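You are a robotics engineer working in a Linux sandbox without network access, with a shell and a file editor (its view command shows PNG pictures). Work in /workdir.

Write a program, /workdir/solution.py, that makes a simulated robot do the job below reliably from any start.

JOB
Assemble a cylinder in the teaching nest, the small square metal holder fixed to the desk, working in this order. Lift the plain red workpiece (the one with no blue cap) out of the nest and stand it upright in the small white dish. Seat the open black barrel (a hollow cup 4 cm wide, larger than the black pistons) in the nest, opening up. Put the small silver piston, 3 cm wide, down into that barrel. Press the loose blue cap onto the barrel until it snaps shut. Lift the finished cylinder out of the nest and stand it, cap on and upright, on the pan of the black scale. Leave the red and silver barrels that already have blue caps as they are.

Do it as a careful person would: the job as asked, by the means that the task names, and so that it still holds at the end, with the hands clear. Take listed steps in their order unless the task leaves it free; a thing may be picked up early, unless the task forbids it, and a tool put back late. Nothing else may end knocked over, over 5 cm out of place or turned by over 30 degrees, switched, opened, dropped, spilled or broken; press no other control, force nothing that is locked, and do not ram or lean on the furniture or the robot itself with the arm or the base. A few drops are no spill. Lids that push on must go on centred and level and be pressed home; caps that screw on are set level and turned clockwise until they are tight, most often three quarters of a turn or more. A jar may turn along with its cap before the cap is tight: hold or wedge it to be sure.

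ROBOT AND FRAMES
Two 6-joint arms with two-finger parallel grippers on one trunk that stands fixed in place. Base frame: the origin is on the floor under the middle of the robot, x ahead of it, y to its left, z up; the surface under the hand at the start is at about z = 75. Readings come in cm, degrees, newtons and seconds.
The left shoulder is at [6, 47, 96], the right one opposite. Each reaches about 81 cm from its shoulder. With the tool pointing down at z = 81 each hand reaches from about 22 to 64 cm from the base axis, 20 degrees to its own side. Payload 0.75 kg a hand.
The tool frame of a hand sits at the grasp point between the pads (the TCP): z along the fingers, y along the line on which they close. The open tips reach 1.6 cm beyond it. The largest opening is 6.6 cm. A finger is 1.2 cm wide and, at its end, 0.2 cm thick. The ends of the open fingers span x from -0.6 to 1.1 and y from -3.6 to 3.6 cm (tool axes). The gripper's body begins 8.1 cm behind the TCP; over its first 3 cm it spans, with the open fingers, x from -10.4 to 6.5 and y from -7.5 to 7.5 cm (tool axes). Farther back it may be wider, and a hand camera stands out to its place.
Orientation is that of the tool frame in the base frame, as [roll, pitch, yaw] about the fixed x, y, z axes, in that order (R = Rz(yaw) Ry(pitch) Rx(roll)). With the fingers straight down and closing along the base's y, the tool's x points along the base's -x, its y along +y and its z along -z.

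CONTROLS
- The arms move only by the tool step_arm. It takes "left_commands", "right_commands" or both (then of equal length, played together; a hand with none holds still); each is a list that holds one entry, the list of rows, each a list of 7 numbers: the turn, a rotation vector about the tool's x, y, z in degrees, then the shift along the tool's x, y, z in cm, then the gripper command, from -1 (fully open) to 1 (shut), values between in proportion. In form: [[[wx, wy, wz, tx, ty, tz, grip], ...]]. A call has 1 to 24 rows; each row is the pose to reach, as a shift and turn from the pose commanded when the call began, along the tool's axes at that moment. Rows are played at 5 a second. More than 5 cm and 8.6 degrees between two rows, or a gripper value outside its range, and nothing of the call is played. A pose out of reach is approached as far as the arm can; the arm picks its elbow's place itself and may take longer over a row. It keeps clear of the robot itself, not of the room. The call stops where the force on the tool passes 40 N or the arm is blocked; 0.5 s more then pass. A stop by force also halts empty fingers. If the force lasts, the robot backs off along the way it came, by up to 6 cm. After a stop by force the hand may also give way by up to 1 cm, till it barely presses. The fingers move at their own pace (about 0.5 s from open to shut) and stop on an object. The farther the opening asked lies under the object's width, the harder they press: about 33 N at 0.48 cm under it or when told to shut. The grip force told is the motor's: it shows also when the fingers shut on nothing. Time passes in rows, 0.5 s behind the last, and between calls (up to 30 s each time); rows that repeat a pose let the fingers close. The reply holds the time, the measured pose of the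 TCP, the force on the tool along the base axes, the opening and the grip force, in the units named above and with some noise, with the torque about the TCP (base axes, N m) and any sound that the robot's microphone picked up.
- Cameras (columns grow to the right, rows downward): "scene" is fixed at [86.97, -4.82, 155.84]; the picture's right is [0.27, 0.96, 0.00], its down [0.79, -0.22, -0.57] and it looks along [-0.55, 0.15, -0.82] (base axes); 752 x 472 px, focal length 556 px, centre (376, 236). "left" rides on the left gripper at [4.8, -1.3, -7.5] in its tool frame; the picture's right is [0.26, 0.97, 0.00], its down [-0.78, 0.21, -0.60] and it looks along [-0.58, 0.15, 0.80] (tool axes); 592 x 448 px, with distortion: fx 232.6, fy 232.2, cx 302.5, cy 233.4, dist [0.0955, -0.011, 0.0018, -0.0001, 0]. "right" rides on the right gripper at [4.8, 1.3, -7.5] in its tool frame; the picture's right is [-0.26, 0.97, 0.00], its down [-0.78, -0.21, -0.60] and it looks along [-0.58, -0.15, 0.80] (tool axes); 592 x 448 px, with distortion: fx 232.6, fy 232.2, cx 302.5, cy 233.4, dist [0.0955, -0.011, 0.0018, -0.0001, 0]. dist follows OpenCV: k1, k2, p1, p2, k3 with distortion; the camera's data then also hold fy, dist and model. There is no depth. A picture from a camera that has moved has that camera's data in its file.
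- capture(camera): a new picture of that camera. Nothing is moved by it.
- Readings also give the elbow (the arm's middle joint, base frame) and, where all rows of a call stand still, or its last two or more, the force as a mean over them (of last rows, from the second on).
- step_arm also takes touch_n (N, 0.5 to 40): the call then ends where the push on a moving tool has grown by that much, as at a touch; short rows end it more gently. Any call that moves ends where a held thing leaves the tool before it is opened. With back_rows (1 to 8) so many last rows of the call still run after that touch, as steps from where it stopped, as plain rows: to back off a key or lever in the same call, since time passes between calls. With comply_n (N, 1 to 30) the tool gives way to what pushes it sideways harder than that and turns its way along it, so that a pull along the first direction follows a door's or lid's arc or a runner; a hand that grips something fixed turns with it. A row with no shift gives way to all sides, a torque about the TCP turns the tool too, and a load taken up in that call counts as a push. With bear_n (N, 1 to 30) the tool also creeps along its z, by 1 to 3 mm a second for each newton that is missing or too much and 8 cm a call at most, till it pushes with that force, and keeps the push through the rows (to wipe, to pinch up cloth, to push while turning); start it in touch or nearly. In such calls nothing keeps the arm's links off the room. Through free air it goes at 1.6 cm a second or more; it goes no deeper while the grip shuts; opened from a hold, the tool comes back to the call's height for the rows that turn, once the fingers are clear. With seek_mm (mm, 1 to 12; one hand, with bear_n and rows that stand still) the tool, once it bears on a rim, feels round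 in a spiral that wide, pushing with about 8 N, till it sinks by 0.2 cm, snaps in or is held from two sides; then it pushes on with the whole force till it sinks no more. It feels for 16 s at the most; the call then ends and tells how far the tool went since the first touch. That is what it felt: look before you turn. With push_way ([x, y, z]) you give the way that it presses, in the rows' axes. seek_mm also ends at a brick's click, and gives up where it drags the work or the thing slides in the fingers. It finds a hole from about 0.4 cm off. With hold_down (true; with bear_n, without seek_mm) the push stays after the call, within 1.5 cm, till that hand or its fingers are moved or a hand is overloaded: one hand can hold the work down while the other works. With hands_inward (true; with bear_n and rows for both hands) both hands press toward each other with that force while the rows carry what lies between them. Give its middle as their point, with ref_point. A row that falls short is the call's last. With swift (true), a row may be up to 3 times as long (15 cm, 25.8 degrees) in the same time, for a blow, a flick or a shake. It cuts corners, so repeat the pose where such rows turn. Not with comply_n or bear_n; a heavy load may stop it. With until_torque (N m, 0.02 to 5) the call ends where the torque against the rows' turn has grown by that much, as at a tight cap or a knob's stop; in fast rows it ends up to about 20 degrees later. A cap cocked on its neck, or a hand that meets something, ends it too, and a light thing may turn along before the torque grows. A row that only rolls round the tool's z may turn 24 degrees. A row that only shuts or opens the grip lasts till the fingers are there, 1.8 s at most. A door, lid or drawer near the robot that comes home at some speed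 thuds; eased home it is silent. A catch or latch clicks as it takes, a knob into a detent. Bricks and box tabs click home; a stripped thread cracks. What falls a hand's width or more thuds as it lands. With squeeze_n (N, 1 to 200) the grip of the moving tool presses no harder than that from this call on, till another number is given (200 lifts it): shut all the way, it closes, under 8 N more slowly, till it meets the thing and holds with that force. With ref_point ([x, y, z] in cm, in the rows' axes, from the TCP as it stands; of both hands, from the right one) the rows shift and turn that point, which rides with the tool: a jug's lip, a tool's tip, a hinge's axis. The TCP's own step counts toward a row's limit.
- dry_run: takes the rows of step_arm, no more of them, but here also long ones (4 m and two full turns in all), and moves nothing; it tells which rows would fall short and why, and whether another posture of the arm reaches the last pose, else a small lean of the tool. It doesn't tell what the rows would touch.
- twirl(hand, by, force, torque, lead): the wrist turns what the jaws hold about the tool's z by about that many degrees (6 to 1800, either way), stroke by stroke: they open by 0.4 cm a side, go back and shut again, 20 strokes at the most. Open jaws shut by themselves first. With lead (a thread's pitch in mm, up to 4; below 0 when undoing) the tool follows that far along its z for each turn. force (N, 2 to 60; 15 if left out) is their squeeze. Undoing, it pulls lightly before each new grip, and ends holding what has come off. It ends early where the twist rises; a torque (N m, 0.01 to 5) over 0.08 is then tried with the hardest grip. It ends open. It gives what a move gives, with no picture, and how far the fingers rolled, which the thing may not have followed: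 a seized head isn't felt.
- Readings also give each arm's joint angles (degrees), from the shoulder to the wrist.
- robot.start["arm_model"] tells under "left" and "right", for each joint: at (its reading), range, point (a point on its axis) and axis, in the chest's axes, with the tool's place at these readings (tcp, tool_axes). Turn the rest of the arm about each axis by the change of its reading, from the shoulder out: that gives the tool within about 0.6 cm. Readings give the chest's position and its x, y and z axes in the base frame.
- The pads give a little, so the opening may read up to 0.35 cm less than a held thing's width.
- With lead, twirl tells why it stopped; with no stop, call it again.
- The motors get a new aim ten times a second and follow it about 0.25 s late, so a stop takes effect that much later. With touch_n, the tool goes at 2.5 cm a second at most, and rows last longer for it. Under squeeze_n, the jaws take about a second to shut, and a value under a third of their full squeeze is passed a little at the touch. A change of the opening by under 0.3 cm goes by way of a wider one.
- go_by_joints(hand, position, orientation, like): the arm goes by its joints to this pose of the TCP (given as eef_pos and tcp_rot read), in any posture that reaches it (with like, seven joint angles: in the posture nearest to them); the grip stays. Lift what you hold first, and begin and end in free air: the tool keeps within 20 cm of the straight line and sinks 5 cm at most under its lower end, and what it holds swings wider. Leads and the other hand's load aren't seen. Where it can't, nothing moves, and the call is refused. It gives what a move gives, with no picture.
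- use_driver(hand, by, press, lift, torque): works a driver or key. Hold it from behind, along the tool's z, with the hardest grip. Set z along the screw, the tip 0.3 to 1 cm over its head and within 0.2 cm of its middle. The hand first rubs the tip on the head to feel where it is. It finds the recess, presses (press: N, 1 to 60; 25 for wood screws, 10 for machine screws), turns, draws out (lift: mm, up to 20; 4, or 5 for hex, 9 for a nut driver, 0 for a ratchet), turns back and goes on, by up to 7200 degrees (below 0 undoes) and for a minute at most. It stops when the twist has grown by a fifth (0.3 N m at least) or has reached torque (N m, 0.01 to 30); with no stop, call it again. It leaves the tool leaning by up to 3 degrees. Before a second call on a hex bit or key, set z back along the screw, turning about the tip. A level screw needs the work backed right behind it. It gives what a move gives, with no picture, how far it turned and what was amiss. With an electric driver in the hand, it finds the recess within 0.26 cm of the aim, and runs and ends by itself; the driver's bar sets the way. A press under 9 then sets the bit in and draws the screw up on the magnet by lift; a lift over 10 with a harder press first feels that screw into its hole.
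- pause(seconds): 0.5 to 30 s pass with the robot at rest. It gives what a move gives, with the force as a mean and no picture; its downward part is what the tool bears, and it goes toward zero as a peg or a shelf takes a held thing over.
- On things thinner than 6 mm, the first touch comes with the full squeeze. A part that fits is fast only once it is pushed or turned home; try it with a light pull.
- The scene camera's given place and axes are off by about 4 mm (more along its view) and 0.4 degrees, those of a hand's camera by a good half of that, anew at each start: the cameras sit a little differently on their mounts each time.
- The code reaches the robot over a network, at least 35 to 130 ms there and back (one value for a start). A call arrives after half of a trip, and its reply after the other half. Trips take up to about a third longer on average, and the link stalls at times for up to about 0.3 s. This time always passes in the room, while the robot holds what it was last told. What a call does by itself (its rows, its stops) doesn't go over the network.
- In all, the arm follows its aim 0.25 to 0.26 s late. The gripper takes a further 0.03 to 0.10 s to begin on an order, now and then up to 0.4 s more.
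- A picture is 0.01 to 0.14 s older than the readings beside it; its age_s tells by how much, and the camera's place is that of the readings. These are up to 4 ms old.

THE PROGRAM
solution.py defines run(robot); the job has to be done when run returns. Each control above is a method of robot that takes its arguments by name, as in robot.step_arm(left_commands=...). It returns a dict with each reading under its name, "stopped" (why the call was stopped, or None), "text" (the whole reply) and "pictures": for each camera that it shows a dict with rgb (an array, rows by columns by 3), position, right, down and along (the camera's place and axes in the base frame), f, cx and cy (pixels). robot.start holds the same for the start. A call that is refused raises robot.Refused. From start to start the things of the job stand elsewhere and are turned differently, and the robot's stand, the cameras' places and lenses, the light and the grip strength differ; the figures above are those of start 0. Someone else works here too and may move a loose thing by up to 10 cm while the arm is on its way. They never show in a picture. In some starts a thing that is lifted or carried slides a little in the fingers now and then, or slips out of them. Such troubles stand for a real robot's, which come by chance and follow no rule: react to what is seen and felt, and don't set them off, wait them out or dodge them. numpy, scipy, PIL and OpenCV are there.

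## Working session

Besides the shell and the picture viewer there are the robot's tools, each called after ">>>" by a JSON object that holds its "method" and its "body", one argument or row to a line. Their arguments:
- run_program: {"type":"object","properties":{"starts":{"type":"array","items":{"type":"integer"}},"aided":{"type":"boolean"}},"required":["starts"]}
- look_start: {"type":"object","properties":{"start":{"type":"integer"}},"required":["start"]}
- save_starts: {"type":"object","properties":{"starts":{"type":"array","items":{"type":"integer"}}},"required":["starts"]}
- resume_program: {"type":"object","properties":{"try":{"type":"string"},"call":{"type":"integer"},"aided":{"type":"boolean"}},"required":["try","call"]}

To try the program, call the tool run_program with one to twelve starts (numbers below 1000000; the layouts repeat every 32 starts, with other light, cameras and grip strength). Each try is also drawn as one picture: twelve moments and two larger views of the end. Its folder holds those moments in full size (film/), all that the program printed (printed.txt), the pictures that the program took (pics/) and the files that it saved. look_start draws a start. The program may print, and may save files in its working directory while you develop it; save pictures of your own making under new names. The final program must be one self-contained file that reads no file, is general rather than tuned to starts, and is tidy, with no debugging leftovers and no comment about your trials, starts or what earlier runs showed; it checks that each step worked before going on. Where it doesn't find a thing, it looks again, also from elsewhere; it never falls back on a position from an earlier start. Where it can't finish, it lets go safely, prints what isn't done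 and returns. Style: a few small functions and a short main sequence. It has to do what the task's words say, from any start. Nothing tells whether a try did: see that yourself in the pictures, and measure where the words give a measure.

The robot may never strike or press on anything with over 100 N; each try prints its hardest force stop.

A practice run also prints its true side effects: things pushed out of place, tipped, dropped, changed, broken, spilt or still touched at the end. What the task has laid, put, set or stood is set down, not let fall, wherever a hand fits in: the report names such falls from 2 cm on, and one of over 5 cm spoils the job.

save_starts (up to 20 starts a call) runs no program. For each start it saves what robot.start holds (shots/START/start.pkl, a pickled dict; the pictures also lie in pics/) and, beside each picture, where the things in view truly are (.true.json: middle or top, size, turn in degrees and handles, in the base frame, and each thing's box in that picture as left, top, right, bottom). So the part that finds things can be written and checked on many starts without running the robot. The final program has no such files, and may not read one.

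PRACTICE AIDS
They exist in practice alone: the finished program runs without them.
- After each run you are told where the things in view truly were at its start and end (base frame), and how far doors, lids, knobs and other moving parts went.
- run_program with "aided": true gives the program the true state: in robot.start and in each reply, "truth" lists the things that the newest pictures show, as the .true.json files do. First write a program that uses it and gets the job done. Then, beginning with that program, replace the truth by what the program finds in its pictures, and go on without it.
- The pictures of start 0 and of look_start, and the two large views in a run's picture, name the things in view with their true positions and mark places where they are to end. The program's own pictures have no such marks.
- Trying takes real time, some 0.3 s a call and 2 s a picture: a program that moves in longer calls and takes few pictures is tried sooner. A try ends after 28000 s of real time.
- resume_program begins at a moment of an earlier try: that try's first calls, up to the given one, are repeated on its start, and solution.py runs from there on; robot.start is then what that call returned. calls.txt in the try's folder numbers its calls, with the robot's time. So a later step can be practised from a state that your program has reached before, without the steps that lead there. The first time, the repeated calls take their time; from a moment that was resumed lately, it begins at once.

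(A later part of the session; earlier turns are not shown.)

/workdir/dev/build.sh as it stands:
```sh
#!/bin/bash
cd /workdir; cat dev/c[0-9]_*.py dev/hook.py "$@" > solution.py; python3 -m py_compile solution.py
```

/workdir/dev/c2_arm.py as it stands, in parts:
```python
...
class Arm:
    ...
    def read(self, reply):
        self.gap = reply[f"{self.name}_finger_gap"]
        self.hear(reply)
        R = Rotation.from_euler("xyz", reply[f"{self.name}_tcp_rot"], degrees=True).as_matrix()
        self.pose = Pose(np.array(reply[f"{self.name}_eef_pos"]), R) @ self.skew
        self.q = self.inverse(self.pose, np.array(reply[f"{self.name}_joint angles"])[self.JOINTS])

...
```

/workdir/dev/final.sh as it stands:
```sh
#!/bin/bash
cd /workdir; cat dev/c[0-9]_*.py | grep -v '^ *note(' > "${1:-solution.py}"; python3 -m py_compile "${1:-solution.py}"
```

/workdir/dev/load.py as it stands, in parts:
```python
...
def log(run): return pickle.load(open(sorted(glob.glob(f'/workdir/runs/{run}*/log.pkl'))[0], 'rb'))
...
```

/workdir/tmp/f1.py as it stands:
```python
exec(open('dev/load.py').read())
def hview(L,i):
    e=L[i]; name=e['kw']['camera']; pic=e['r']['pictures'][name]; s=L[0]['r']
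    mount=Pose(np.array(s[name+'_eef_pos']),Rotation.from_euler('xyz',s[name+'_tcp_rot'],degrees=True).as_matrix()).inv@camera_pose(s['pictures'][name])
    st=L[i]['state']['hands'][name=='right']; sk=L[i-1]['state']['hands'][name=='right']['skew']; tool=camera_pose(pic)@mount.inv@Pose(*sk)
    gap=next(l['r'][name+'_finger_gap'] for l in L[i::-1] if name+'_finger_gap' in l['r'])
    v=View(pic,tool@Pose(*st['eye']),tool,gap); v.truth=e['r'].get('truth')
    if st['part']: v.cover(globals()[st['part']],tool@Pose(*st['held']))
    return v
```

>>> {"method": "run_program", "body": {
  "starts": [112,110,131,132,133,134,135,136,137,138,139,140],
  "aided": true
}}

```text
start 112: the program ran to its end; ended at 350 s after 199 calls; force stops 0; side effects: none; picture: runs/034_start112/film.png
truly, at the start (base frame, cm): red workpiece middle [48.5, -6.5, 80.0], turned -90.0 degrees; white weighing dish top [34.6, 16.2, 75.2], turned -52.0 degrees; black cylinder barrel middle [72.1, -25.7, 76.2], turned 73.0 degrees; teaching nest on the desk top [48.5, -6.5, 78.8], turned -90.0 degrees; silver piston middle [59.7, -8.5, 76.4], turned -90.0 degrees; black cylinder barrel top [72.1, -25.7, 75.3], turned 73.0 degrees; parts scale pan top [58.8, 13.0, 76.8], turned -90.0 degrees; white weighing dish middle [34.6, 16.2, 75.6], turned -52.0 degrees; parts scale tare button middle [48.4, 7.5, 76.9], slid to -0.0 (shut 0.0, open 0.2); blue barrel cap middle [50.0, -24.0, 77.8], turned -90.0 degrees; blue barrel cap middle [50.0, -16.0, 77.8], turned -90.0 degrees; red cylinder barrel middle [50.0, -24.0, 76.2], turned -90.0 degrees; silver cylinder barrel middle [50.0, -16.0, 76.2], turned -90.0 degrees; parts scale middle [57.0, 13.0, 75.9], turned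 -90.0 degrees; marker pen middle [54.0, 0.0, 75.9], turned -2.0 degrees; grey workpiece pallet middle [54.5, -40.0, 75.6], turned -90.0 degrees
truly, at the end (base frame, cm): red workpiece middle [34.8, 16.2, 76.6], turned -51.0 degrees; white weighing dish top [34.7, 16.2, 75.2], turned -51.0 degrees; black cylinder barrel middle [58.1, 13.3, 78.0], turned 58.0 degrees; teaching nest on the desk top [48.5, -6.5, 78.8], turned -90.0 degrees; black cylinder barrel top [58.1, 13.3, 77.1], turned 58.0 degrees; parts scale pan top [58.8, 13.0, 76.8], turned -90.0 degrees; blue barrel cap middle [50.0, -24.0, 77.8], turned -90.0 degrees; red cylinder barrel middle [50.0, -24.0, 76.2], turned -90.0 degrees; white weighing dish middle [34.7, 16.2, 75.6], turned -51.0 degrees; grey workpiece pallet middle [54.5, -40.0, 75.6], turned -90.0 degrees; blue barrel cap middle [50.0, -16.0, 77.8], turned -90.0 degrees; silver cylinder barrel middle [50.0, -16.0, 76.2], turned -90.0 degrees; blue barrel cap middle [58.1, 13.3, 79.6], turned -91.0 degrees; parts scale tare button middle [48.4, 7.5, 76.9], slid to -0.0 (shut 0.0, open 0.2); parts scale middle [57.0, 13.0, 75.9], turned -90.0 degrees; cross screwdriver middle [48.5, -64.0, 76.5], turned -87.0 degrees
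truly, parts that move: parts scale tare button slides from 0 (shut) to 2 (open) mm: -0 at the start, -0 to -0 on the way, -0 at the end; feed key slides from 0 (shut) to 2 (open) mm: -0 at the start, -0 to -0 on the way, -0 at the end; swing key slides from 0 (shut) to 2 (open) mm: -0 at the start, -0 to -0 on the way, -0 at the end; test key slides from 0 (shut) to 2 (open) mm: -0 at the start, -0 to -0 on the way, -0 at the end
The cylinder is assembled and stands on the scale.

start 110: the program ran to its end; ended at 352 s after 196 calls; force stops 0; side effects: none; picture: runs/034_start110/film.png
truly, at the start (base frame, cm): red workpiece middle [53.5, -6.5, 80.0], turned -90.0 degrees; white weighing dish top [38.8, 0.7, 75.2], turned -31.0 degrees; black cylinder barrel middle [61.9, -21.0, 76.2], turned 92.0 degrees; teaching nest on the desk top [53.5, -6.5, 78.8], turned -90.0 degrees; silver piston middle [64.7, -8.5, 76.4], turned -90.0 degrees; black cylinder barrel top [61.9, -21.0, 75.3], turned 92.0 degrees; parts scale pan top [63.8, 13.0, 76.8], turned -90.0 degrees; white weighing dish middle [38.8, 0.7, 75.6], turned -31.0 degrees; parts scale tare button middle [53.4, 7.5, 76.9], slid to -0.0 (shut 0.0, open 0.2); marker pen middle [59.0, 0.0, 75.9], turned -2.0 degrees; parts scale middle [62.0, 13.0, 75.9], turned -90.0 degrees; blue barrel cap middle [55.0, -16.0, 77.8], turned -90.0 degrees; silver cylinder barrel middle [55.0, -16.0, 76.2], turned -90.0 degrees; blue barrel cap middle [55.0, -24.0, 77.8], turned -90.0 degrees; red cylinder barrel middle [55.0, -24.0, 76.2], turned -90.0 degrees; yellow piston tray middle [67.0, -11.0, 75.8], turned -90.0 degrees
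truly, at the end (base frame, cm): red workpiece middle [39.0, 1.1, 76.6], turned -59.0 degrees; white weighing dish top [38.9, 0.8, 75.2], turned -31.0 degrees; black cylinder barrel middle [62.8, 13.8, 78.0], turned 94.0 degrees; teaching nest on the desk top [53.5, -6.5, 78.8], turned -90.0 degrees; black cylinder barrel top [62.8, 13.8, 77.1], turned 94.0 degrees; parts scale pan top [63.8, 13.0, 76.8], turned -90.0 degrees; blue barrel cap middle [55.0, -24.0, 77.8], turned -90.0 degrees; red cylinder barrel middle [55.0, -24.0, 76.2], turned -90.0 degrees; blue barrel cap middle [55.0, -16.0, 77.8], turned -90.0 degrees; grey workpiece pallet middle [59.5, -40.0, 75.6], turned -90.0 degrees; silver cylinder barrel middle [55.0, -16.0, 76.2], turned -90.0 degrees; parts scale tare button middle [53.4, 7.5, 76.9], slid to -0.0 (shut 0.0, open 0.2); blue barrel cap middle [62.8, 13.8, 79.6], turned -105.0 degrees; white weighing dish middle [38.9, 0.8, 75.6], turned -31.0 degrees; parts scale middle [62.0, 13.0, 75.9], turned -90.0 degrees; cross screwdriver middle [53.5, -64.0, 76.5], turned -87.0 degrees
truly, parts that move: parts scale tare button slides from 0 (shut) to 2 (open) mm: -0 at the start, -0 to -0 on the way, -0 at the end; feed key slides from 0 (shut) to 2 (open) mm: -0 at the start, -0 to -0 on the way, -0 at the end
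The cylinder is assembled and stands on the scale.

start 131: the program ran to its end; ended at 304 s after 178 calls; force stops 0; side effects: none; picture: runs/034_start131/film.png
truly, at the start (base frame, cm): red workpiece middle [48.5, -6.5, 80.0], turned -90.0 degrees; white weighing dish top [28.7, 1.5, 75.2], turned 133.0 degrees; black cylinder barrel middle [57.0, -25.1, 76.2], turned -18.0 degrees; teaching nest on the desk top [48.5, -6.5, 78.8], turned -90.0 degrees; silver piston middle [59.7, -8.5, 76.4], turned -90.0 degrees; black cylinder barrel top [57.0, -25.1, 75.3], turned -18.0 degrees; parts scale pan top [58.8, 13.0, 76.8], turned -90.0 degrees; blue barrel cap middle [50.0, -24.0, 77.8], turned -90.0 degrees; blue barrel cap middle [50.0, -16.0, 77.8], turned -90.0 degrees; red cylinder barrel middle [50.0, -24.0, 76.2], turned -90.0 degrees; silver cylinder barrel middle [50.0, -16.0, 76.2], turned -90.0 degrees; white weighing dish middle [28.7, 1.5, 75.6], turned 133.0 degrees; parts scale tare button middle [48.4, 7.5, 76.9], slid to -0.0 (shut 0.0, open 0.2); marker pen middle [54.0, 0.0, 75.9], turned -2.0 degrees; grey workpiece pallet middle [54.5, -40.0, 75.6], turned -90.0 degrees; parts scale middle [57.0, 13.0, 75.9], turned -90.0 degrees
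truly, at the end (base frame, cm): red workpiece middle [28.8, 1.6, 76.6], turned -53.0 degrees; white weighing dish top [28.8, 1.6, 75.2], turned 133.0 degrees; black cylinder barrel middle [56.2, 12.6, 78.0], turned 33.0 degrees; teaching nest on the desk top [48.5, -6.5, 78.8], turned -90.0 degrees; black cylinder barrel top [56.2, 12.6, 77.1], turned 33.0 degrees; parts scale pan top [58.8, 13.0, 76.8], turned -90.0 degrees; blue barrel cap middle [50.0, -24.0, 77.8], turned -90.0 degrees; red cylinder barrel middle [50.0, -24.0, 76.2], turned -90.0 degrees; grey workpiece pallet middle [54.5, -40.0, 75.6], turned -90.0 degrees; blue barrel cap middle [50.0, -16.0, 77.8], turned -90.0 degrees; silver cylinder barrel middle [50.0, -16.0, 76.2], turned -90.0 degrees; blue barrel cap middle [56.2, 12.6, 79.6], turned -39.0 degrees; parts scale tare button middle [48.4, 7.5, 76.9], slid to -0.0 (shut 0.0, open 0.2); parts scale middle [57.0, 13.0, 75.9], turned -90.0 degrees; cross screwdriver middle [48.5, -64.0, 76.5], turned -87.0 degrees; feed key middle [68.9, -38.0, 78.4], slid to -0.0 (shut 0.0, open 0.2)
truly, parts that move: parts scale tare button slides from 0 (shut) to 2 (open) mm: -0 at the start, -0 to -0 on the way, -0 at the end; feed key slides from 0 (shut) to 2 (open) mm: -0 at the start, -0 to -0 on the way, -0 at the end
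The cylinder is assembled and stands on the scale.

start 132: the program ran to its end; ended at 363 s after 204 calls; force stops 0; side effects: none; picture: runs/034_start132/film.png
truly, at the start (base frame, cm): red workpiece middle [48.5, 3.5, 80.0], turned -90.0 degrees; white weighing dish top [39.0, 24.8, 75.2], turned 142.0 degrees; black cylinder barrel middle [57.9, -11.5, 76.2], turned -6.0 degrees; teaching nest on the desk top [48.5, 3.5, 78.8], turned -90.0 degrees; silver piston middle [59.7, 1.5, 76.4], turned -90.0 degrees; black cylinder barrel top [57.9, -11.5, 75.3], turned -6.0 degrees; parts scale pan top [58.8, 23.0, 76.8], turned -90.0 degrees; white weighing dish middle [39.0, 24.8, 75.6], turned 142.0 degrees; parts scale tare button middle [48.4, 17.5, 76.9], slid to -0.0 (shut 0.0, open 0.2); blue barrel cap middle [50.0, -14.0, 77.8], turned -90.0 degrees; blue barrel cap middle [50.0, -6.0, 77.8], turned -90.0 degrees; red cylinder barrel middle [50.0, -14.0, 76.2], turned -90.0 degrees; silver cylinder barrel middle [50.0, -6.0, 76.2], turned -90.0 degrees; marker pen middle [54.0, 10.0, 75.9], turned -2.0 degrees; parts scale middle [57.0, 23.0, 75.9], turned -90.0 degrees; grey workpiece pallet middle [54.5, -30.0, 75.6], turned -90.0 degrees
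truly, at the end (base frame, cm): red workpiece middle [39.5, 24.5, 76.6], turned -141.0 degrees; white weighing dish top [39.0, 24.8, 75.2], turned 142.0 degrees; black cylinder barrel middle [58.2, 22.2, 78.0], turned 5.0 degrees; teaching nest on the desk top [48.5, 3.5, 78.8], turned -90.0 degrees; black cylinder barrel top [58.2, 22.2, 77.1], turned 5.0 degrees; parts scale pan top [58.8, 23.0, 76.8], turned -90.0 degrees; white weighing dish middle [39.0, 24.8, 75.6], turned 142.0 degrees; parts scale tare button middle [48.4, 17.5, 76.9], slid to -0.0 (shut 0.0, open 0.2); grey workpiece pallet middle [54.5, -30.0, 75.6], turned -90.0 degrees; blue barrel cap middle [58.2, 22.2, 79.6], turned -27.0 degrees; cross screwdriver middle [48.5, -54.0, 76.5], turned -87.0 degrees; blue barrel cap middle [50.0, -14.0, 77.8], turned -90.0 degrees; parts scale middle [57.0, 23.0, 75.9], turned -90.0 degrees; red cylinder barrel middle [50.0, -14.0, 76.2], turned -90.0 degrees; blue barrel cap middle [50.0, -6.0, 77.8], turned -90.0 degrees; marker pen middle [54.0, 10.0, 75.9], turned -2.0 degrees
truly, parts that move: parts scale tare button slides from 0 (shut) to 2 (open) mm: -0 at the start, -0 to -0 on the way, -0 at the end; feed key slides from 0 (shut) to 2 (open) mm: -0 at the start, -0 to -0 on the way, -0 at the end; swing key slides from 0 (shut) to 2 (open) mm: -0 at the start, -0 to -0 on the way, -0 at the end; test key slides from 0 (shut) to 2 (open) mm: -0 at the start, -0 to -0 on the way, -0 at the end
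Setback: the left arm was stopped: stopped in row 8 (left hand): the held thing left the tool; the commanded pose is now the measured one
The cylinder is assembled and stands on the scale.

start 133: the program ran to its end; ended at 328 s after 188 calls; force stops 0; side effects: none; picture: runs/034_start133/film.png
truly, at the start (base frame, cm): red workpiece middle [48.5, -1.5, 80.0], turned -90.0 degrees; white weighing dish top [32.9, 2.2, 75.2], turned -94.0 degrees; black cylinder barrel middle [56.8, -17.6, 76.2], turned -97.0 degrees; teaching nest on the desk top [48.5, -1.5, 78.8], turned -90.0 degrees; silver piston middle [59.7, -3.5, 76.4], turned -90.0 degrees; black cylinder barrel top [56.8, -17.6, 75.3], turned -97.0 degrees; parts scale pan top [58.8, 18.0, 76.8], turned -90.0 degrees; white weighing dish middle [32.9, 2.2, 75.6], turned -94.0 degrees; parts scale tare button middle [48.4, 12.5, 76.9], slid to -0.0 (shut 0.0, open 0.2); blue barrel cap middle [50.0, -11.0, 77.8], turned -90.0 degrees; blue barrel cap middle [50.0, -19.0, 77.8], turned -90.0 degrees; silver cylinder barrel middle [50.0, -11.0, 76.2], turned -90.0 degrees; red cylinder barrel middle [50.0, -19.0, 76.2], turned -90.0 degrees; marker pen middle [54.0, 5.0, 75.9], turned -2.0 degrees; parts scale middle [57.0, 18.0, 75.9], turned -90.0 degrees; grey workpiece pallet middle [54.5, -35.0, 75.6], turned -90.0 degrees
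truly, at the end (base frame, cm): red workpiece middle [33.0, 2.6, 76.6], turned -91.0 degrees; white weighing dish top [33.0, 2.3, 75.2], turned -94.0 degrees; black cylinder barrel middle [57.6, 18.4, 78.0], turned -83.0 degrees; teaching nest on the desk top [48.5, -1.5, 78.8], turned -90.0 degrees; black cylinder barrel top [57.6, 18.4, 77.1], turned -83.0 degrees; parts scale pan top [58.8, 18.0, 76.8], turned -90.0 degrees; blue barrel cap middle [50.0, -19.0, 77.8], turned -90.0 degrees; grey workpiece pallet middle [54.5, -35.0, 75.6], turned -90.0 degrees; red cylinder barrel middle [50.0, -19.0, 76.2], turned -90.0 degrees; blue barrel cap middle [57.6, 18.4, 79.6], turned -94.0 degrees; parts scale tare button middle [48.4, 12.5, 76.9], slid to -0.0 (shut 0.0, open 0.2); blue barrel cap middle [50.0, -11.0, 77.8], turned -90.0 degrees; parts scale middle [57.0, 18.0, 75.9], turned -90.0 degrees; silver cylinder barrel middle [50.0, -11.0, 76.2], turned -90.0 degrees; cross screwdriver middle [48.5, -59.0, 76.5], turned -87.0 degrees; white weighing dish middle [33.0, 2.3, 75.6], turned -94.0 degrees
truly, parts that move: parts scale tare button slides from 0 (shut) to 2 (open) mm: -0 at the start, -0 to -0 on the way, -0 at the end; feed key slides from 0 (shut) to 2 (open) mm: -0 at the start, -0 to -0 on the way, -0 at the end
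The cylinder is assembled and stands on the scale.

start 134: the program ran to its end; ended at 363 s after 194 calls; force stops 0; side effects: none; picture: runs/034_start134/film.png
truly, at the start (base frame, cm): red workpiece middle [53.1, -6.2, 80.0], turned 115.0 degrees; white weighing dish top [45.3, -6.7, 75.2], turned -111.0 degrees; black cylinder barrel middle [63.8, -23.0, 76.2], turned -134.0 degrees; teaching nest on the desk top [53.5, -6.5, 78.8], turned -90.0 degrees; silver piston middle [64.7, -8.5, 76.4], turned -90.0 degrees; black cylinder barrel top [63.8, -23.0, 75.3], turned -134.0 degrees; parts scale pan top [63.8, 13.0, 76.8], turned -90.0 degrees; parts scale tare button middle [53.4, 7.5, 76.9], slid to -0.0 (shut 0.0, open 0.2); white weighing dish middle [45.3, -6.7, 75.6], turned -111.0 degrees; marker pen middle [59.0, 0.0, 75.9], turned -2.0 degrees; parts scale middle [62.0, 13.0, 75.9], turned -90.0 degrees; blue barrel cap middle [55.0, -16.0, 77.8], turned -90.0 degrees; blue barrel cap middle [55.0, -24.0, 77.8], turned -90.0 degrees; silver cylinder barrel middle [55.0, -16.0, 76.2], turned -90.0 degrees; red cylinder barrel middle [55.0, -24.0, 76.2], turned -90.0 degrees; yellow piston tray middle [67.0, -11.0, 75.8], turned -90.0 degrees
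truly, at the end (base frame, cm): red workpiece middle [45.5, -6.5, 76.6], turned 133.0 degrees; white weighing dish top [45.3, -6.6, 75.2], turned -111.0 degrees; black cylinder barrel middle [62.9, 11.0, 78.0], turned -155.0 degrees; teaching nest on the desk top [53.5, -6.5, 78.8], turned -90.0 degrees; black cylinder barrel top [62.9, 11.0, 77.1], turned -155.0 degrees; parts scale pan top [63.8, 13.0, 76.8], turned -90.0 degrees; blue barrel cap middle [55.0, -24.0, 77.8], turned -90.0 degrees; red cylinder barrel middle [55.0, -24.0, 76.2], turned -90.0 degrees; blue barrel cap middle [55.0, -16.0, 77.8], turned -90.0 degrees; grey workpiece pallet middle [59.5, -40.0, 75.6], turned -90.0 degrees; silver cylinder barrel middle [55.0, -16.0, 76.2], turned -90.0 degrees; white weighing dish middle [45.3, -6.6, 75.6], turned -111.0 degrees; parts scale tare button middle [53.4, 7.5, 76.9], slid to -0.0 (shut 0.0, open 0.2); blue barrel cap middle [62.9, 11.0, 79.6], turned -87.0 degrees; parts scale middle [62.0, 13.0, 75.9], turned -90.0 degrees; cross screwdriver middle [53.5, -64.0, 76.5], turned -87.0 degrees
truly, parts that move: parts scale tare button slides from 0 (shut) to 2 (open) mm: -0 at the start, -0 to -0 on the way, -0 at the end; feed key slides from 0 (shut) to 2 (open) mm: -0 at the start, -0 to -0 on the way, -0 at the end; swing key slides from 0 (shut) to 2 (open) mm: -0 at the start, -0 to -0 on the way, -0 at the end
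The cylinder is assembled and stands on the scale.

start 135: the program ran to its end; ended at 328 s after 191 calls; force stops 0; side effects: none; picture: runs/034_start135/film.png
truly, at the start (base frame, cm): red workpiece middle [47.9, -1.9, 80.0], turned 158.0 degrees; white weighing dish top [31.3, 8.0, 75.2], turned -75.0 degrees; black cylinder barrel middle [56.6, -17.7, 76.2], turned 66.0 degrees; teaching nest on the desk top [48.5, -1.5, 78.8], turned -90.0 degrees; silver piston middle [59.7, -3.5, 76.4], turned -90.0 degrees; black cylinder barrel top [56.6, -17.7, 75.3], turned 66.0 degrees; parts scale pan top [58.8, 18.0, 76.8], turned -90.0 degrees; white weighing dish middle [31.3, 8.0, 75.6], turned -75.0 degrees; parts scale tare button middle [48.4, 12.5, 76.9], slid to -0.0 (shut 0.0, open 0.2); marker pen middle [54.0, 5.0, 75.9], turned -2.0 degrees; blue barrel cap middle [50.0, -11.0, 77.8], turned -90.0 degrees; blue barrel cap middle [50.0, -19.0, 77.8], turned -90.0 degrees; parts scale middle [57.0, 18.0, 75.9], turned -90.0 degrees; silver cylinder barrel middle [50.0, -11.0, 76.2], turned -90.0 degrees; red cylinder barrel middle [50.0, -19.0, 76.2], turned -90.0 degrees; yellow piston tray middle [62.0, -6.0, 75.8], turned -90.0 degrees
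truly, at the end (base frame, cm): red workpiece middle [31.4, 8.6, 76.6], turned -169.0 degrees; white weighing dish top [31.4, 8.1, 75.2], turned -75.0 degrees; black cylinder barrel middle [58.6, 18.0, 78.0], turned 61.0 degrees; teaching nest on the desk top [48.5, -1.5, 78.8], turned -90.0 degrees; black cylinder barrel top [58.6, 18.0, 77.1], turned 61.0 degrees; parts scale pan top [58.8, 18.0, 76.8], turned -90.0 degrees; blue barrel cap middle [50.0, -19.0, 77.8], turned -90.0 degrees; grey workpiece pallet middle [54.5, -35.0, 75.6], turned -90.0 degrees; red cylinder barrel middle [50.0, -19.0, 76.2], turned -90.0 degrees; parts scale tare button middle [48.4, 12.5, 76.9], slid to -0.0 (shut 0.0, open 0.2); blue barrel cap middle [58.6, 18.0, 79.6], turned -98.0 degrees; blue barrel cap middle [50.0, -11.0, 77.8], turned -90.0 degrees; white weighing dish middle [31.4, 8.1, 75.6], turned -75.0 degrees; parts scale middle [57.0, 18.0, 75.9], turned -90.0 degrees; cross screwdriver middle [48.5, -59.0, 76.5], turned -87.0 degrees; silver cylinder barrel middle [50.0, -11.0, 76.2], turned -90.0 degrees
truly, parts that move: parts scale tare button slides from 0 (shut) to 2 (open) mm: -0 at the start, -0 to -0 on the way, -0 at the end; feed key slides from 0 (shut) to 2 (open) mm: -0 at the start, -0 to -0 on the way, -0 at the end
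The cylinder is assembled and stands on the scale.

start 136: the program ran to its end; ended at 322 s after 185 calls; force stops 0; side effects: none; picture: runs/034_start136/film.png
truly, at the start (base frame, cm): red workpiece middle [48.5, -6.5, 80.0], turned -90.0 degrees; white weighing dish top [40.0, 7.6, 75.2], turned 102.0 degrees; black cylinder barrel middle [58.8, -23.0, 76.2], turned 23.0 degrees; teaching nest on the desk top [48.5, -6.5, 78.8], turned -90.0 degrees; silver piston middle [59.7, -8.5, 76.4], turned -90.0 degrees; black cylinder barrel top [58.8, -23.0, 75.3], turned 23.0 degrees; parts scale pan top [58.8, 13.0, 76.8], turned -90.0 degrees; white weighing dish middle [40.0, 7.6, 75.6], turned 102.0 degrees; parts scale tare button middle [48.4, 7.5, 76.9], slid to -0.0 (shut 0.0, open 0.2); blue barrel cap middle [50.0, -24.0, 77.8], turned -90.0 degrees; blue barrel cap middle [50.0, -16.0, 77.8], turned -90.0 degrees; red cylinder barrel middle [50.0, -24.0, 76.2], turned -90.0 degrees; silver cylinder barrel middle [50.0, -16.0, 76.2], turned -90.0 degrees; parts scale middle [57.0, 13.0, 75.9], turned -90.0 degrees; marker pen middle [54.0, 0.0, 75.9], turned -2.0 degrees; grey workpiece pallet middle [54.5, -40.0, 75.6], turned -90.0 degrees
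truly, at the end (base frame, cm): red workpiece middle [40.4, 7.7, 76.6], turned -59.0 degrees; white weighing dish top [40.1, 7.8, 75.2], turned 102.0 degrees; black cylinder barrel middle [56.7, 12.3, 78.0], turned 78.0 degrees; teaching nest on the desk top [48.5, -6.5, 78.8], turned -90.0 degrees; black cylinder barrel top [56.7, 12.3, 77.1], turned 78.0 degrees; parts scale pan top [58.8, 13.0, 76.8], turned -90.0 degrees; blue barrel cap middle [50.0, -24.0, 77.8], turned -90.0 degrees; red cylinder barrel middle [50.0, -24.0, 76.2], turned -90.0 degrees; grey workpiece pallet middle [54.5, -40.0, 75.6], turned -90.0 degrees; blue barrel cap middle [50.0, -16.0, 77.8], turned -90.0 degrees; silver cylinder barrel middle [50.0, -16.0, 76.2], turned -90.0 degrees; white weighing dish middle [40.1, 7.8, 75.6], turned 102.0 degrees; blue barrel cap middle [56.7, 12.3, 79.6], turned -34.0 degrees; parts scale tare button middle [48.4, 7.5, 76.9], slid to -0.0 (shut 0.0, open 0.2); parts scale middle [57.0, 13.0, 75.9], turned -90.0 degrees; cross screwdriver middle [48.5, -64.0, 76.5], turned -87.0 degrees
truly, parts that move: parts scale tare button slides from 0 (shut) to 2 (open) mm: -0 at the start, -0 to -0 on the way, -0 at the end; feed key slides from 0 (shut) to 2 (open) mm: -0 at the start, -0 to -0 on the way, -0 at the end
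The cylinder is assembled and stands on the scale.

start 137: the program ran to its end; ended at 340 s after 190 calls; force stops 0; side effects: none; picture: runs/034_start137/film.png
truly, at the start (base frame, cm): red workpiece middle [43.5, -1.5, 80.0], turned -90.0 degrees; white weighing dish top [29.6, 6.7, 75.2], turned -127.0 degrees; black cylinder barrel middle [66.5, -19.5, 76.2], turned 108.0 degrees; teaching nest on the desk top [43.5, -1.5, 78.8], turned -90.0 degrees; silver piston middle [54.7, -3.5, 76.4], turned -90.0 degrees; black cylinder barrel top [66.5, -19.5, 75.3], turned 108.0 degrees; parts scale pan top [53.8, 18.0, 76.8], turned -90.0 degrees; blue barrel cap middle [45.0, -19.0, 77.8], turned -90.0 degrees; blue barrel cap middle [45.0, -11.0, 77.8], turned -90.0 degrees; red cylinder barrel middle [45.0, -19.0, 76.2], turned -90.0 degrees; silver cylinder barrel middle [45.0, -11.0, 76.2], turned -90.0 degrees; blue barrel cap middle [60.0, -19.0, 75.5], turned -90.0 degrees; grey workpiece pallet middle [49.5, -35.0, 75.6], turned -90.0 degrees; yellow piston tray middle [57.0, -6.0, 75.8], turned -90.0 degrees; black piston middle [59.3, -8.5, 76.4], turned -90.0 degrees; black piston middle [59.3, -3.5, 76.4], turned -90.0 degrees
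truly, at the end (base frame, cm): red workpiece middle [29.8, 7.0, 76.6], turned -59.0 degrees; white weighing dish top [29.7, 6.9, 75.2], turned -127.0 degrees; black cylinder barrel middle [51.3, 18.5, 78.0], turned 145.0 degrees; teaching nest on the desk top [43.5, -1.5, 78.8], turned -90.0 degrees; black cylinder barrel top [51.3, 18.5, 77.1], turned 145.0 degrees; parts scale pan top [53.8, 18.0, 76.8], turned -90.0 degrees; grey workpiece pallet middle [49.5, -35.0, 75.6], turned -90.0 degrees; blue barrel cap middle [45.0, -19.0, 77.8], turned -90.0 degrees; red cylinder barrel middle [45.0, -19.0, 76.2], turned -90.0 degrees; blue barrel cap middle [51.3, 18.5, 79.6], turned -80.0 degrees; parts scale tare button middle [43.4, 12.5, 76.9], slid to -0.0 (shut 0.0, open 0.2); parts scale middle [52.0, 18.0, 75.9], turned -90.0 degrees; blue barrel cap middle [45.0, -11.0, 77.8], turned -90.0 degrees; silver cylinder barrel middle [45.0, -11.0, 76.2], turned -90.0 degrees; cross screwdriver middle [43.5, -59.0, 76.5], turned -87.0 degrees; feed key middle [63.9, -33.0, 78.4], slid to -0.0 (shut 0.0, open 0.2)
truly, parts that move: parts scale tare button slides from 0 (shut) to 2 (open) mm: -0 at the start, -0 to -0 on the way, -0 at the end; feed key slides from 0 (shut) to 2 (open) mm: -0 at the start, -0 to -0 on the way, -0 at the end; swing key slides from 0 (shut) to 2 (open) mm: -0 at the start, -0 to -0 on the way, -0 at the end
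The cylinder is assembled and stands on the scale.

start 138: the program ran to its end; ended at 340 s after 197 calls; force stops 0; side effects: none; picture: runs/034_start138/film.png
truly, at the start (base frame, cm): red workpiece middle [48.5, -6.5, 80.0], turned -90.0 degrees; white weighing dish top [34.9, 16.6, 75.2], turned 35.0 degrees; black cylinder barrel middle [58.5, -20.9, 76.2], turned -66.0 degrees; teaching nest on the desk top [48.5, -6.5, 78.8], turned -90.0 degrees; silver piston middle [59.7, -8.5, 76.4], turned -90.0 degrees; black cylinder barrel top [58.5, -20.9, 75.3], turned -66.0 degrees; parts scale pan top [58.8, 13.0, 76.8], turned -90.0 degrees; blue barrel cap middle [50.0, -24.0, 77.8], turned -90.0 degrees; red cylinder barrel middle [50.0, -24.0, 76.2], turned -90.0 degrees; blue barrel cap middle [50.0, -16.0, 77.8], turned -90.0 degrees; silver cylinder barrel middle [50.0, -16.0, 76.2], turned -90.0 degrees; grey workpiece pallet middle [54.5, -40.0, 75.6], turned -90.0 degrees; white weighing dish middle [34.9, 16.6, 75.6], turned 35.0 degrees; blue barrel cap middle [65.0, -24.0, 75.5], turned -90.0 degrees; parts scale tare button middle [48.4, 7.5, 76.9], slid to -0.0 (shut 0.0, open 0.2); yellow piston tray middle [62.0, -11.0, 75.8], turned -90.0 degrees
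truly, at the end (base frame, cm): red workpiece middle [35.0, 17.7, 76.6], turned -144.0 degrees; white weighing dish top [35.0, 16.5, 75.2], turned 35.0 degrees; black cylinder barrel middle [57.3, 13.1, 78.0], turned -63.0 degrees; teaching nest on the desk top [48.5, -6.5, 78.8], turned -90.0 degrees; black cylinder barrel top [57.3, 13.1, 77.1], turned -63.0 degrees; parts scale pan top [58.8, 13.0, 76.8], turned -90.0 degrees; blue barrel cap middle [50.0, -24.0, 77.8], turned -90.0 degrees; red cylinder barrel middle [50.0, -24.0, 76.2], turned -90.0 degrees; white weighing dish middle [35.0, 16.5, 75.6], turned 35.0 degrees; grey workpiece pallet middle [54.5, -40.0, 75.6], turned -90.0 degrees; blue barrel cap middle [50.0, -16.0, 77.8], turned -90.0 degrees; silver cylinder barrel middle [50.0, -16.0, 76.2], turned -90.0 degrees; blue barrel cap middle [57.3, 13.1, 79.6], turned -96.0 degrees; parts scale tare button middle [48.4, 7.5, 76.9], slid to -0.0 (shut 0.0, open 0.2); parts scale middle [57.0, 13.0, 75.9], turned -90.0 degrees; cross screwdriver middle [48.5, -64.0, 76.5], turned -87.0 degrees
truly, parts that move: parts scale tare button slides from 0 (shut) to 2 (open) mm: -0 at the start, -0 to -0 on the way, -0 at the end; feed key slides from 0 (shut) to 2 (open) mm: -0 at the start, -0 to -0 on the way, -0 at the end
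The cylinder is assembled and stands on the scale.

start 139: the program ran to its end; ended at 314 s after 184 calls; force stops 0; side effects: none; picture: runs/034_start139/film.png
truly, at the start (base frame, cm): red workpiece middle [48.5, -1.5, 80.0], turned -90.0 degrees; white weighing dish top [38.8, 13.4, 75.2], turned 175.0 degrees; black cylinder barrel middle [55.6, -17.6, 76.2], turned -5.0 degrees; teaching nest on the desk top [48.5, -1.5, 78.8], turned -90.0 degrees; silver piston middle [59.7, -3.5, 76.4], turned -90.0 degrees; black cylinder barrel top [55.6, -17.6, 75.3], turned -5.0 degrees; parts scale pan top [58.8, 18.0, 76.8], turned -90.0 degrees; blue barrel cap middle [50.0, -19.0, 77.8], turned -90.0 degrees; white weighing dish middle [38.8, 13.4, 75.6], turned 175.0 degrees; red cylinder barrel middle [50.0, -19.0, 76.2], turned -90.0 degrees; blue barrel cap middle [50.0, -11.0, 77.8], turned -90.0 degrees; parts scale tare button middle [48.4, 12.5, 76.9], slid to -0.0 (shut 0.0, open 0.2); silver cylinder barrel middle [50.0, -11.0, 76.2], turned -90.0 degrees; marker pen middle [54.0, 5.0, 75.9], turned -2.0 degrees; grey workpiece pallet middle [54.5, -35.0, 75.6], turned -90.0 degrees; parts scale middle [57.0, 18.0, 75.9], turned -90.0 degrees
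truly, at the end (base frame, cm): red workpiece middle [39.0, 13.0, 76.6], turned -147.0 degrees; white weighing dish top [38.8, 13.3, 75.2], turned 175.0 degrees; black cylinder barrel middle [57.0, 17.0, 78.0], turned -2.0 degrees; teaching nest on the desk top [48.5, -1.5, 78.8], turned -90.0 degrees; black cylinder barrel top [57.0, 17.0, 77.1], turned -2.0 degrees; parts scale pan top [58.8, 18.0, 76.8], turned -90.0 degrees; blue barrel cap middle [50.0, -19.0, 77.8], turned -90.0 degrees; grey workpiece pallet middle [54.5, -35.0, 75.6], turned -90.0 degrees; red cylinder barrel middle [50.0, -19.0, 76.2], turned -90.0 degrees; white weighing dish middle [38.8, 13.3, 75.6], turned 175.0 degrees; parts scale tare button middle [48.4, 12.5, 76.9], slid to -0.0 (shut 0.0, open 0.2); blue barrel cap middle [57.0, 17.0, 79.6], turned -59.0 degrees; blue barrel cap middle [50.0, -11.0, 77.8], turned -90.0 degrees; parts scale middle [57.0, 18.0, 75.9], turned -90.0 degrees; silver cylinder barrel middle [50.0, -11.0, 76.2], turned -90.0 degrees; cross screwdriver middle [48.5, -59.0, 76.5], turned -87.0 degrees
truly, parts that move: parts scale tare button slides from 0 (shut) to 2 (open) mm: -0 at the start, -0 to -0 on the way, -0 at the end; feed key slides from 0 (shut) to 2 (open) mm: -0 at the start, -0 to -0 on the way, -0 at the end
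The cylinder is assembled and stands on the scale.

start 140: the program ran to its end; ended at 464 s after 249 calls; force stops 0; side effects: none; picture: runs/034_start140/film.png
truly, at the start (base frame, cm): red workpiece middle [43.5, -1.5, 80.0], turned -90.0 degrees; white weighing dish top [23.1, 1.2, 75.2], turned -161.0 degrees; black cylinder barrel middle [51.0, -18.6, 76.2], turned 73.0 degrees; teaching nest on the desk top [43.5, -1.5, 78.8], turned -90.0 degrees; silver piston middle [54.7, -3.5, 76.4], turned -90.0 degrees; black cylinder barrel top [51.0, -18.6, 75.3], turned 73.0 degrees; parts scale pan top [53.8, 18.0, 76.8], turned -90.0 degrees; parts scale tare button middle [43.4, 12.5, 76.9], slid to -0.0 (shut 0.0, open 0.2); blue barrel cap middle [45.0, -19.0, 77.8], turned -90.0 degrees; white weighing dish middle [23.1, 1.2, 75.6], turned -161.0 degrees; marker pen middle [49.0, 5.0, 75.9], turned -2.0 degrees; red cylinder barrel middle [45.0, -19.0, 76.2], turned -90.0 degrees; blue barrel cap middle [45.0, -11.0, 77.8], turned -90.0 degrees; silver cylinder barrel middle [45.0, -11.0, 76.2], turned -90.0 degrees; parts scale middle [52.0, 18.0, 75.9], turned -90.0 degrees; grey workpiece pallet middle [49.5, -35.0, 75.6], turned -90.0 degrees
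truly, at the end (base frame, cm): red workpiece middle [23.3, 1.4, 76.6], turned -42.0 degrees; white weighing dish top [23.1, 1.2, 75.2], turned -161.0 degrees; black cylinder barrel middle [53.5, 19.3, 78.0], turned 61.0 degrees; teaching nest on the desk top [43.5, -1.5, 78.8], turned -90.0 degrees; black cylinder barrel top [53.5, 19.3, 77.1], turned 61.0 degrees; parts scale pan top [53.8, 18.0, 76.8], turned -90.0 degrees; blue barrel cap middle [45.0, -19.0, 77.8], turned -90.0 degrees; grey workpiece pallet middle [49.5, -35.0, 75.6], turned -90.0 degrees; red cylinder barrel middle [45.0, -19.0, 76.2], turned -90.0 degrees; blue barrel cap middle [53.5, 19.3, 79.6], turned -39.0 degrees; parts scale tare button middle [43.4, 12.5, 76.9], slid to -0.0 (shut 0.0, open 0.2); parts scale middle [52.0, 18.0, 75.9], turned -90.0 degrees; blue barrel cap middle [45.0, -11.0, 77.8], turned -90.0 degrees; silver cylinder barrel middle [45.0, -11.0, 76.2], turned -90.0 degrees; cross screwdriver middle [43.5, -59.0, 76.5], turned -87.0 degrees; feed key middle [63.9, -33.0, 78.4], slid to -0.0 (shut 0.0, open 0.2)
truly, parts that move: parts scale tare button slides from 0 (shut) to 2 (open) mm: -0 at the start, -0 to -0 on the way, -0 at the end; feed key slides from 0 (shut) to 2 (open) mm: -0 at the start, -0 to -0 on the way, -0 at the end
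Setback: the black barrel is not at [ 51.  -18.7  74.7]
Setback: the cap has not snapped shut
The cylinder is assembled and stands on the scale.
```

```bash
cd /workdir; cat > tmp/p15.py <<'EOF'
import glob,pickle,sys,numpy as np,re
np.set_printoptions(suppress=True,precision=2,linewidth=200)
for d in sorted(glob.glob(f'runs/{sys.argv[1]}_start*')):
    L=pickle.load(open(d+'/log.pkl','rb')); N=open(d+'/notes.txt').read()
    last=None
    for l in L:
        T={t['name']:np.array(t['centre']) for t in l['r'].get('truth') or [] if 'centre' in t}
        if 'silver piston' in T and 'black cylinder barrel' in T: last=T['silver piston']-T['black cylinder barrel']
    snd=[s for l in L for s in re.findall('snap|pop|thud|click',str(l['r'].get('heard')))]
    print(d[5:],'piston-barrel',last,'light',re.findall(r'piston light (\S+)',N),'inserts',N.count('insert '),'presses',N.count('press '),snd,'minshare',min(float(x) for x in re.findall(r'measure .*\] (\S+)\n',N)))
EOF
python3 tmp/p15.py 034; python3 tmp/p15.py 033; grep -v "steer\|sink" runs/034_start140/notes.txt | grep -B14 -A12 TROUBLE | cut -c1-190
```

```text
034_start110 piston-barrel [0.  0.  0.2] light ['4.43'] inserts 1 presses 0 ['snap'] minshare 0.65
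034_start112 piston-barrel [0.  0.  0.2] light ['4.38'] inserts 1 presses 1 ['snap'] minshare 0.64
034_start131 piston-barrel [0.  0.  0.2] light ['4.5'] inserts 1 presses 1 ['snap'] minshare 0.66
034_start132 piston-barrel [0.  0.  0.2] light ['4.84'] inserts 1 presses 1 ['snap'] minshare 0.62
034_start133 piston-barrel [0.  0.  0.2] light ['4.31'] inserts 1 presses 0 ['snap'] minshare 0.6
034_start134 piston-barrel [0.  0.  0.2] light ['4.32'] inserts 1 presses 0 ['snap'] minshare 0.62
034_start135 piston-barrel [0.  0.  0.2] light ['4.45'] inserts 1 presses 1 ['snap'] minshare 0.49
034_start136 piston-barrel [0.  0.  0.2] light ['4.52'] inserts 1 presses 0 ['snap'] minshare 0.65
034_start137 piston-barrel [ 0.  -0.1  0.2] light ['4.51'] inserts 1 presses 0 ['snap'] minshare 0.6
034_start138 piston-barrel [-0.1  0.   0.2] light ['4.48'] inserts 1 presses 0 ['snap'] minshare 0.69
034_start139 piston-barrel [0.  0.  0.2] light ['4.54'] inserts 1 presses 0 ['snap'] minshare 0.6
034_start140 piston-barrel [0.  0.  0.2] light ['4.07'] inserts 1 presses 3 ['snap', 'pop', 'snap'] minshare 0.0
033_start1 piston-barrel [0.  0.  0.2] light ['4.31'] inserts 1 presses 1 ['snap', 'pop', 'snap'] minshare 0.0
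033_start109 piston-barrel [0.1 0.  0.2] light ['4.24'] inserts 1 presses 1 ['snap'] minshare 0.63
033_start110 piston-barrel [0.  0.  0.2] light ['4.52'] inserts 1 presses 1 ['snap'] minshare 0.0
033_start111 piston-barrel [0.  0.  0.2] light ['4.52'] inserts 1 presses 1 ['snap'] minshare 0.0
033_start112 piston-barrel [0.  0.  0.2] light ['4.37'] inserts 1 presses 1 ['snap'] minshare 0.0
033_start113 piston-barrel [0.  0.  0.2] light ['4.34'] inserts 1 presses 0 ['snap'] minshare 0.66
033_start114 piston-barrel [0.  0.  0.2] light ['4.01'] inserts 1 presses 0 ['snap'] minshare 0.64
033_start115 piston-barrel [0.  0.  0.2] light ['4.51'] inserts 1 presses 1 ['snap'] minshare 0.5
033_start128 piston-barrel [0.  0.  0.2] light ['4.89'] inserts 1 presses 1 ['snap', 'pop', 'snap'] minshare 0.6
033_start129 piston-barrel [0.  0.  0.2] light ['4.62'] inserts 1 presses 1 ['snap'] minshare 0.63
033_start130 piston-barrel [0.  0.  0.2] light ['4.38'] inserts 1 presses 1 ['snap'] minshare 0.63
033_start98 piston-barrel [0.  0.  0.2] light ['4.33'] inserts 1 presses 0 ['snap'] minshare 0.64
[30] right held [ 1.   -0.01  3.06] [-0.29  0.   -0.96] 0.84 3.86
[30] right follow white dish [23.11  0.81 74.7 ] [ 1.65 -0.29] 0.87 skew [-1.93 -1.76  0.56]
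[32] right held [ 1.   -0.01  3.06] [-0.29 -0.   -0.96] 0.87 3.86
[32] right follow white dish [23.15  0.85 74.69] [ 1.47 -0.64] 0.7 skew [-1.93 -1.76  0.56]
[36] set down [0.31 0.24 0.3 ]
[42] right measure red workpiece [23.36  1.08 75.07] [1.36 0.81] 0.82
[42] inspect red workpiece [0.41 0.35 0.21]
[43] base white dish 0.98 [0.23 0.28 0.13]
[46] sight black barrel []
[46] sight black barrel [(0.4, 0.4, [51.8, -18.6, 75.2]), (0.2, 0.2, [52.9, -15.6, 75.2])]
[46] plan black barrel right [(0.3, 16, [32.0, 42.0, 82.0, -1.0, 43.0, 1.0]), (0.4, 16, [51.0, 48.0, 62.0, -1.0, 57.0, 1.0])]
[48] right measure black barrel [ 51.26 -18.69  74.74] [-1.42  0.21] 0.92
[50] right follow black barrel [ 51.07 -18.55  74.66] [ 0.54 -0.07] 0.08 skew [-1.6  -1.61  0.47]
[51] right measure black barrel [ 51.04 -18.66  74.74] [-0. -0.] 0
[51] TROUBLE the black barrel is not at [ 51.  -18.7  74.7]
[55] plan black barrel right [(0.0, 4, [28.0, 44.0, 73.0, -2.0, 60.0, 1.0])]
[58] stray black barrel [ 52.5 -23.   76.3] [ 52.12 -21.68  76.16] 0.51 0.94
[58] plan black barrel right [(0.7, 16, [26.0, 40.0, 86.0, 10.0, 41.0, -39.0]), (0.4, 16, [51.0, 47.0, 64.0, -2.0, 55.0, 1.0])]
[60] right measure black barrel [ 51.65 -21.41  74.69] [ 1.53 -0.12] 0.91
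[62] right follow black barrel [ 51.88 -21.44  74.68] [0.05 0.1 ] 0.87 skew [-0.28 -2.3   0.11]
[64] right follow black barrel [ 51.85 -21.37  74.73] [0.25 0.12] 0.8 skew [-0.28 -2.41  0.12]
[67] right follow black barrel [ 51.87 -21.37  74.72] [ 0.01 -0.07] 0.81 skew [-0.14 -2.64  0.08]
[68] grasp [ 0.01 -0.02  0.01]
[72] right held [ 0.88 -0.01  3.02] [-0.27  0.   -0.96] 0.81 3.89
[74] right held [ 0.88 -0.01  3.02] [-0.27  0.   -0.96] 0.74 3.89
[74] right measure nest [44.07 -1.75 74.58] [-2.09  0.71] 0.55
[76] right held [ 0.88 -0.02  3.02] [-0.27  0.   -0.96] 0.69 3.89
--
[142] right held [ 0.74 -0.01  1.89] [-0.47 -0.   -0.88] 0.94 3.83
[144] right held [ 0.75 -0.01  1.89] [-0.47 -0.   -0.88] 0.93 3.83
[144] right measure black barrel [43.93 -1.2  78.47] [-0.55  0.75] 0.65
[146] right held [ 0.75 -0.01  1.89] [-0.47 -0.   -0.88] 0.89 3.83
[146] right follow black barrel [43.88 -1.06 78.33] [0.76 0.04] 0.6 skew [-1.93 -1.9  -0.44]
[148] right held [ 0.75 -0.01  1.88] [-0.47 -0.   -0.88] 0.9 3.83
[148] right follow black barrel [43.89 -1.05 78.29] [1.04 0.07] 0.58 skew [-1.72 -2.1  -0.5 ]
[153] slide [-0.09 -0.16  0.28] []
[154] slide [-0.05  0.    0.29] []
[155] slide [0.02 0.07 0.31] []
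[164] press 8 [ 0.07  0.07 -0.08] []
[165] press 16 [ 0.    0.02 -0.16] ['snap']
[170] right measure finished cylinder [43.79 -1.18 78.73] [-0.52  0.21] 0.76
[170] inspect finished cylinder [-0.22 -0.1   0.43]
[170] TROUBLE the cap has not snapped shut
[174] plan loose blue cap right [(0.3, 16, [51.0, 43.0, 66.0, -3.0, 57.0, 3.0])]
[176] stray loose blue cap [43.3  -2.74 81.  ] [43.8  -1.13 81.59] 2.17 0.88
[176] plan loose blue cap right [(1.2, 28, [56.0, 44.0, 71.0, -22.0, 47.0, 49.0]), (0.5, 17, [51.0, 46.0, 63.0, -3.0, 56.0, 3.0])]
[178] right measure loose blue cap [44.15 -1.02 81.14] [-2.36 -0.23] 0.81
[180] right follow loose blue cap [43.84 -1.05 81.09] [ 0.24 -0.02] 0.85 skew [-2.46  0.08 -0.2 ]
[182] right follow loose blue cap [43.83 -1.05 81.1 ] [-0.09 -0.02] 0.84 skew [-2.37 -0.14 -0.24]
[186] right follow loose blue cap [43.84 -1.02 81.09] [ 0.13 -0.07] 0.91 skew [-2.38 -0.05 -0.24]
[186] grasp [0.05 0.   0.01]
[190] right held [ 0.88 -0.02  2.  ] [-0.47  0.   -0.88] 0.89 3.8
[192] right held [ 0.89 -0.02  2.  ] [-0.47  0.01 -0.88] 0.92 3.8
[192] right measure black barrel [43.42 -1.47 78.49] [1.21 1.51] 0.65
[194] right held [ 0.88 -0.03  2.01] [-0.47  0.01 -0.88] 0.9 3.8
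```

```bash
cd /workdir && cat dev/e12.py dev/e12w.py; cat > tmp/p16.py <<'EOF'
# where along the carry do real slips happen?
exec(open('tmp/f1.py').read())
import re
for d in sorted(glob.glob('runs/02[3589]_start*')+glob.glob('runs/03*_start*')):
    try: L=pickle.load(open(d+'/log.pkl','rb')); N=open(d+'/notes.txt').read().splitlines()
    except: continue
    for i,l in enumerate(L):
        s=l['r'].get('stopped')
        if s and 'left the tool' in s:
            name='left' if 'left_commands' in l['kw'] else 'right'
            g=[x for x in N if ' grasp ' in x and int(re.match(r'\[(\d+)',x).group(1))<i]
            j=int(re.match(r'\[(\d+)',g[-1]).group(1)) if g else 0
            st=L[i-1].get('state'); part=st and st['hands'][name=='right']['part']
            p0=next(x['r'][name+'_eef_pos'] for x in L[j::-1] if name+'_eef_pos' in x['r']); t0=next(x['r']['clock'] for x in L[j::-1] if 'clock' in x['r'])
            print(d[5:],part,'calls after grasp',i-j,'dt',round(l['r']['clock']-t0,1),'moved',np.array(l['r'][name+'_eef_pos'])-p0,s[:18],len(l['kw'][name+'_commands'][0]))
EOF
python3 tmp/p16.py
```

```text
# one forced drop in mid-carry; the run ends after that step
TRIES = 6
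NAMES = ["red workpiece", "black cylinder barrel", "silver piston", "blue barrel cap"]
_bring, _views = Hand.bring, Job.views
TODO = []; RNG = []
class Dropper:
    def __init__(s, robot, width): s.robot, s.width, s.done = robot, width, False
    def __getattr__(s, name): return getattr(s.robot, name)
    def step_arm(s, **kw):
        if not s.done:
            rows = next(v for k, v in kw.items() if k.endswith("commands"))[0]
            k = int(RNG[0].integers(1, max(2, len(rows) - 7))); s.done = True
            for row in rows[k:k + 4]: row[6] = 1 - 2 * (s.width + 1.0) / OPEN
            note("DROP", k, len(rows))
        return s.robot.step_arm(**kw)
def bring(self, base, expected, R):
    real = self.robot
    if self.part in TODO:
        TODO.remove(self.part); self.robot = Dropper(real, self.part.width)
    try: return _bring(self, base, expected, R)
    finally: self.robot = real
Hand.bring = bring
def views(self):
    for v in _views(self):
        if self.before: note("VIEW", [(t["name"][:14], t["centre"], t.get("tilt")) for t in self.robot.truth or [] if t["name"] in NAMES and "centre" in t and t["centre"][2] != 77.8])
        yield v
Job.views = views
def main(robot):
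    RNG.append(np.random.default_rng(int(robot.start["pictures"]["scene"]["rgb"].sum())))
    k = int(RNG[0].choice(WHICH))
    TODO.append(STEPS[k][1]); del STEPS[k + 1:]
    print("dropping", TODO[0].name)
    _run(robot)
_run = run
run = dev(main)
WHICH = [0, 1, 2, 2, 3, 3, 4]
023_start1 CYLINDER calls after grasp 5 dt 8.6 moved [ 8.46 16.78  6.22] stopped in row 16  19
023_start2 WORKPIECE calls after grasp 5 dt 8.3 moved [-13.65  15.19   4.4 ] stopped in row 13  19
023_start2 WORKPIECE calls after grasp 3 dt 5.3 moved [-0.2  -0.41  2.62] stopped in row 8 ( 8
023_start8 CYLINDER calls after grasp 3 dt 5.2 moved [ 0.15 -0.08  3.39] stopped in row 8 ( 8
025_start0 CAP calls after grasp 5 dt 8.8 moved [-13.1   14.6   10.96] stopped in row 16  20
028_start36 CYLINDER calls after grasp 5 dt 7.3 moved [ 7.76 11.7   2.23] stopped in row 11  16
028_start45 BARREL calls after grasp 3 dt 5.1 moved [ 0.02 -0.01  2.75] stopped in row 8 ( 8
028_start45 BARREL calls after grasp 3 dt 4.5 moved [0.09 0.   2.9 ] stopped in row 8 ( 8
028_start45 CYLINDER calls after grasp 5 dt 7.2 moved [ 6.28 10.86  3.63] stopped in row 11  16
028_start46 CYLINDER calls after grasp 5 dt 7.0 moved [3.57 6.24 3.9 ] stopped in row 9 ( 22
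028_start46 CYLINDER calls after grasp 5 dt 8.0 moved [3.5  7.87 3.49] stopped in row 9 ( 19
030_start69 WORKPIECE calls after grasp 5 dt 9.3 moved [-15.27   4.71   1.32] stopped in row 14  14
031_start83 WORKPIECE calls after grasp 5 dt 8.0 moved [-9.7   5.73  3.07] stopped in row 11  16
033_start111 WORKPIECE calls after grasp 5 dt 8.1 moved [-6.92 15.58  2.78] stopped in row 13  17
033_start98 WORKPIECE calls after grasp 3 dt 5.6 moved [-0.05  0.03  2.96] stopped in row 8 ( 8
034_start132 CYLINDER calls after grasp 3 dt 5.9 moved [ 0.   -0.08  3.02] stopped in row 8 ( 8
```

```bash
cd /workdir && mkdir -p dev/old/v034 && cp dev/c[0-9]_*.py dev/old/v034/ && echo 'WHICH = [0, 0, 0, 1, 2, 3, 4, 4, 4]' > dev/e12w.py && sed -i 's/^TRIES = 6/TRIES = 10/' dev/e12.py && dev/build.sh dev/e12.py dev/e12w.py
```

```text
(no output)
```

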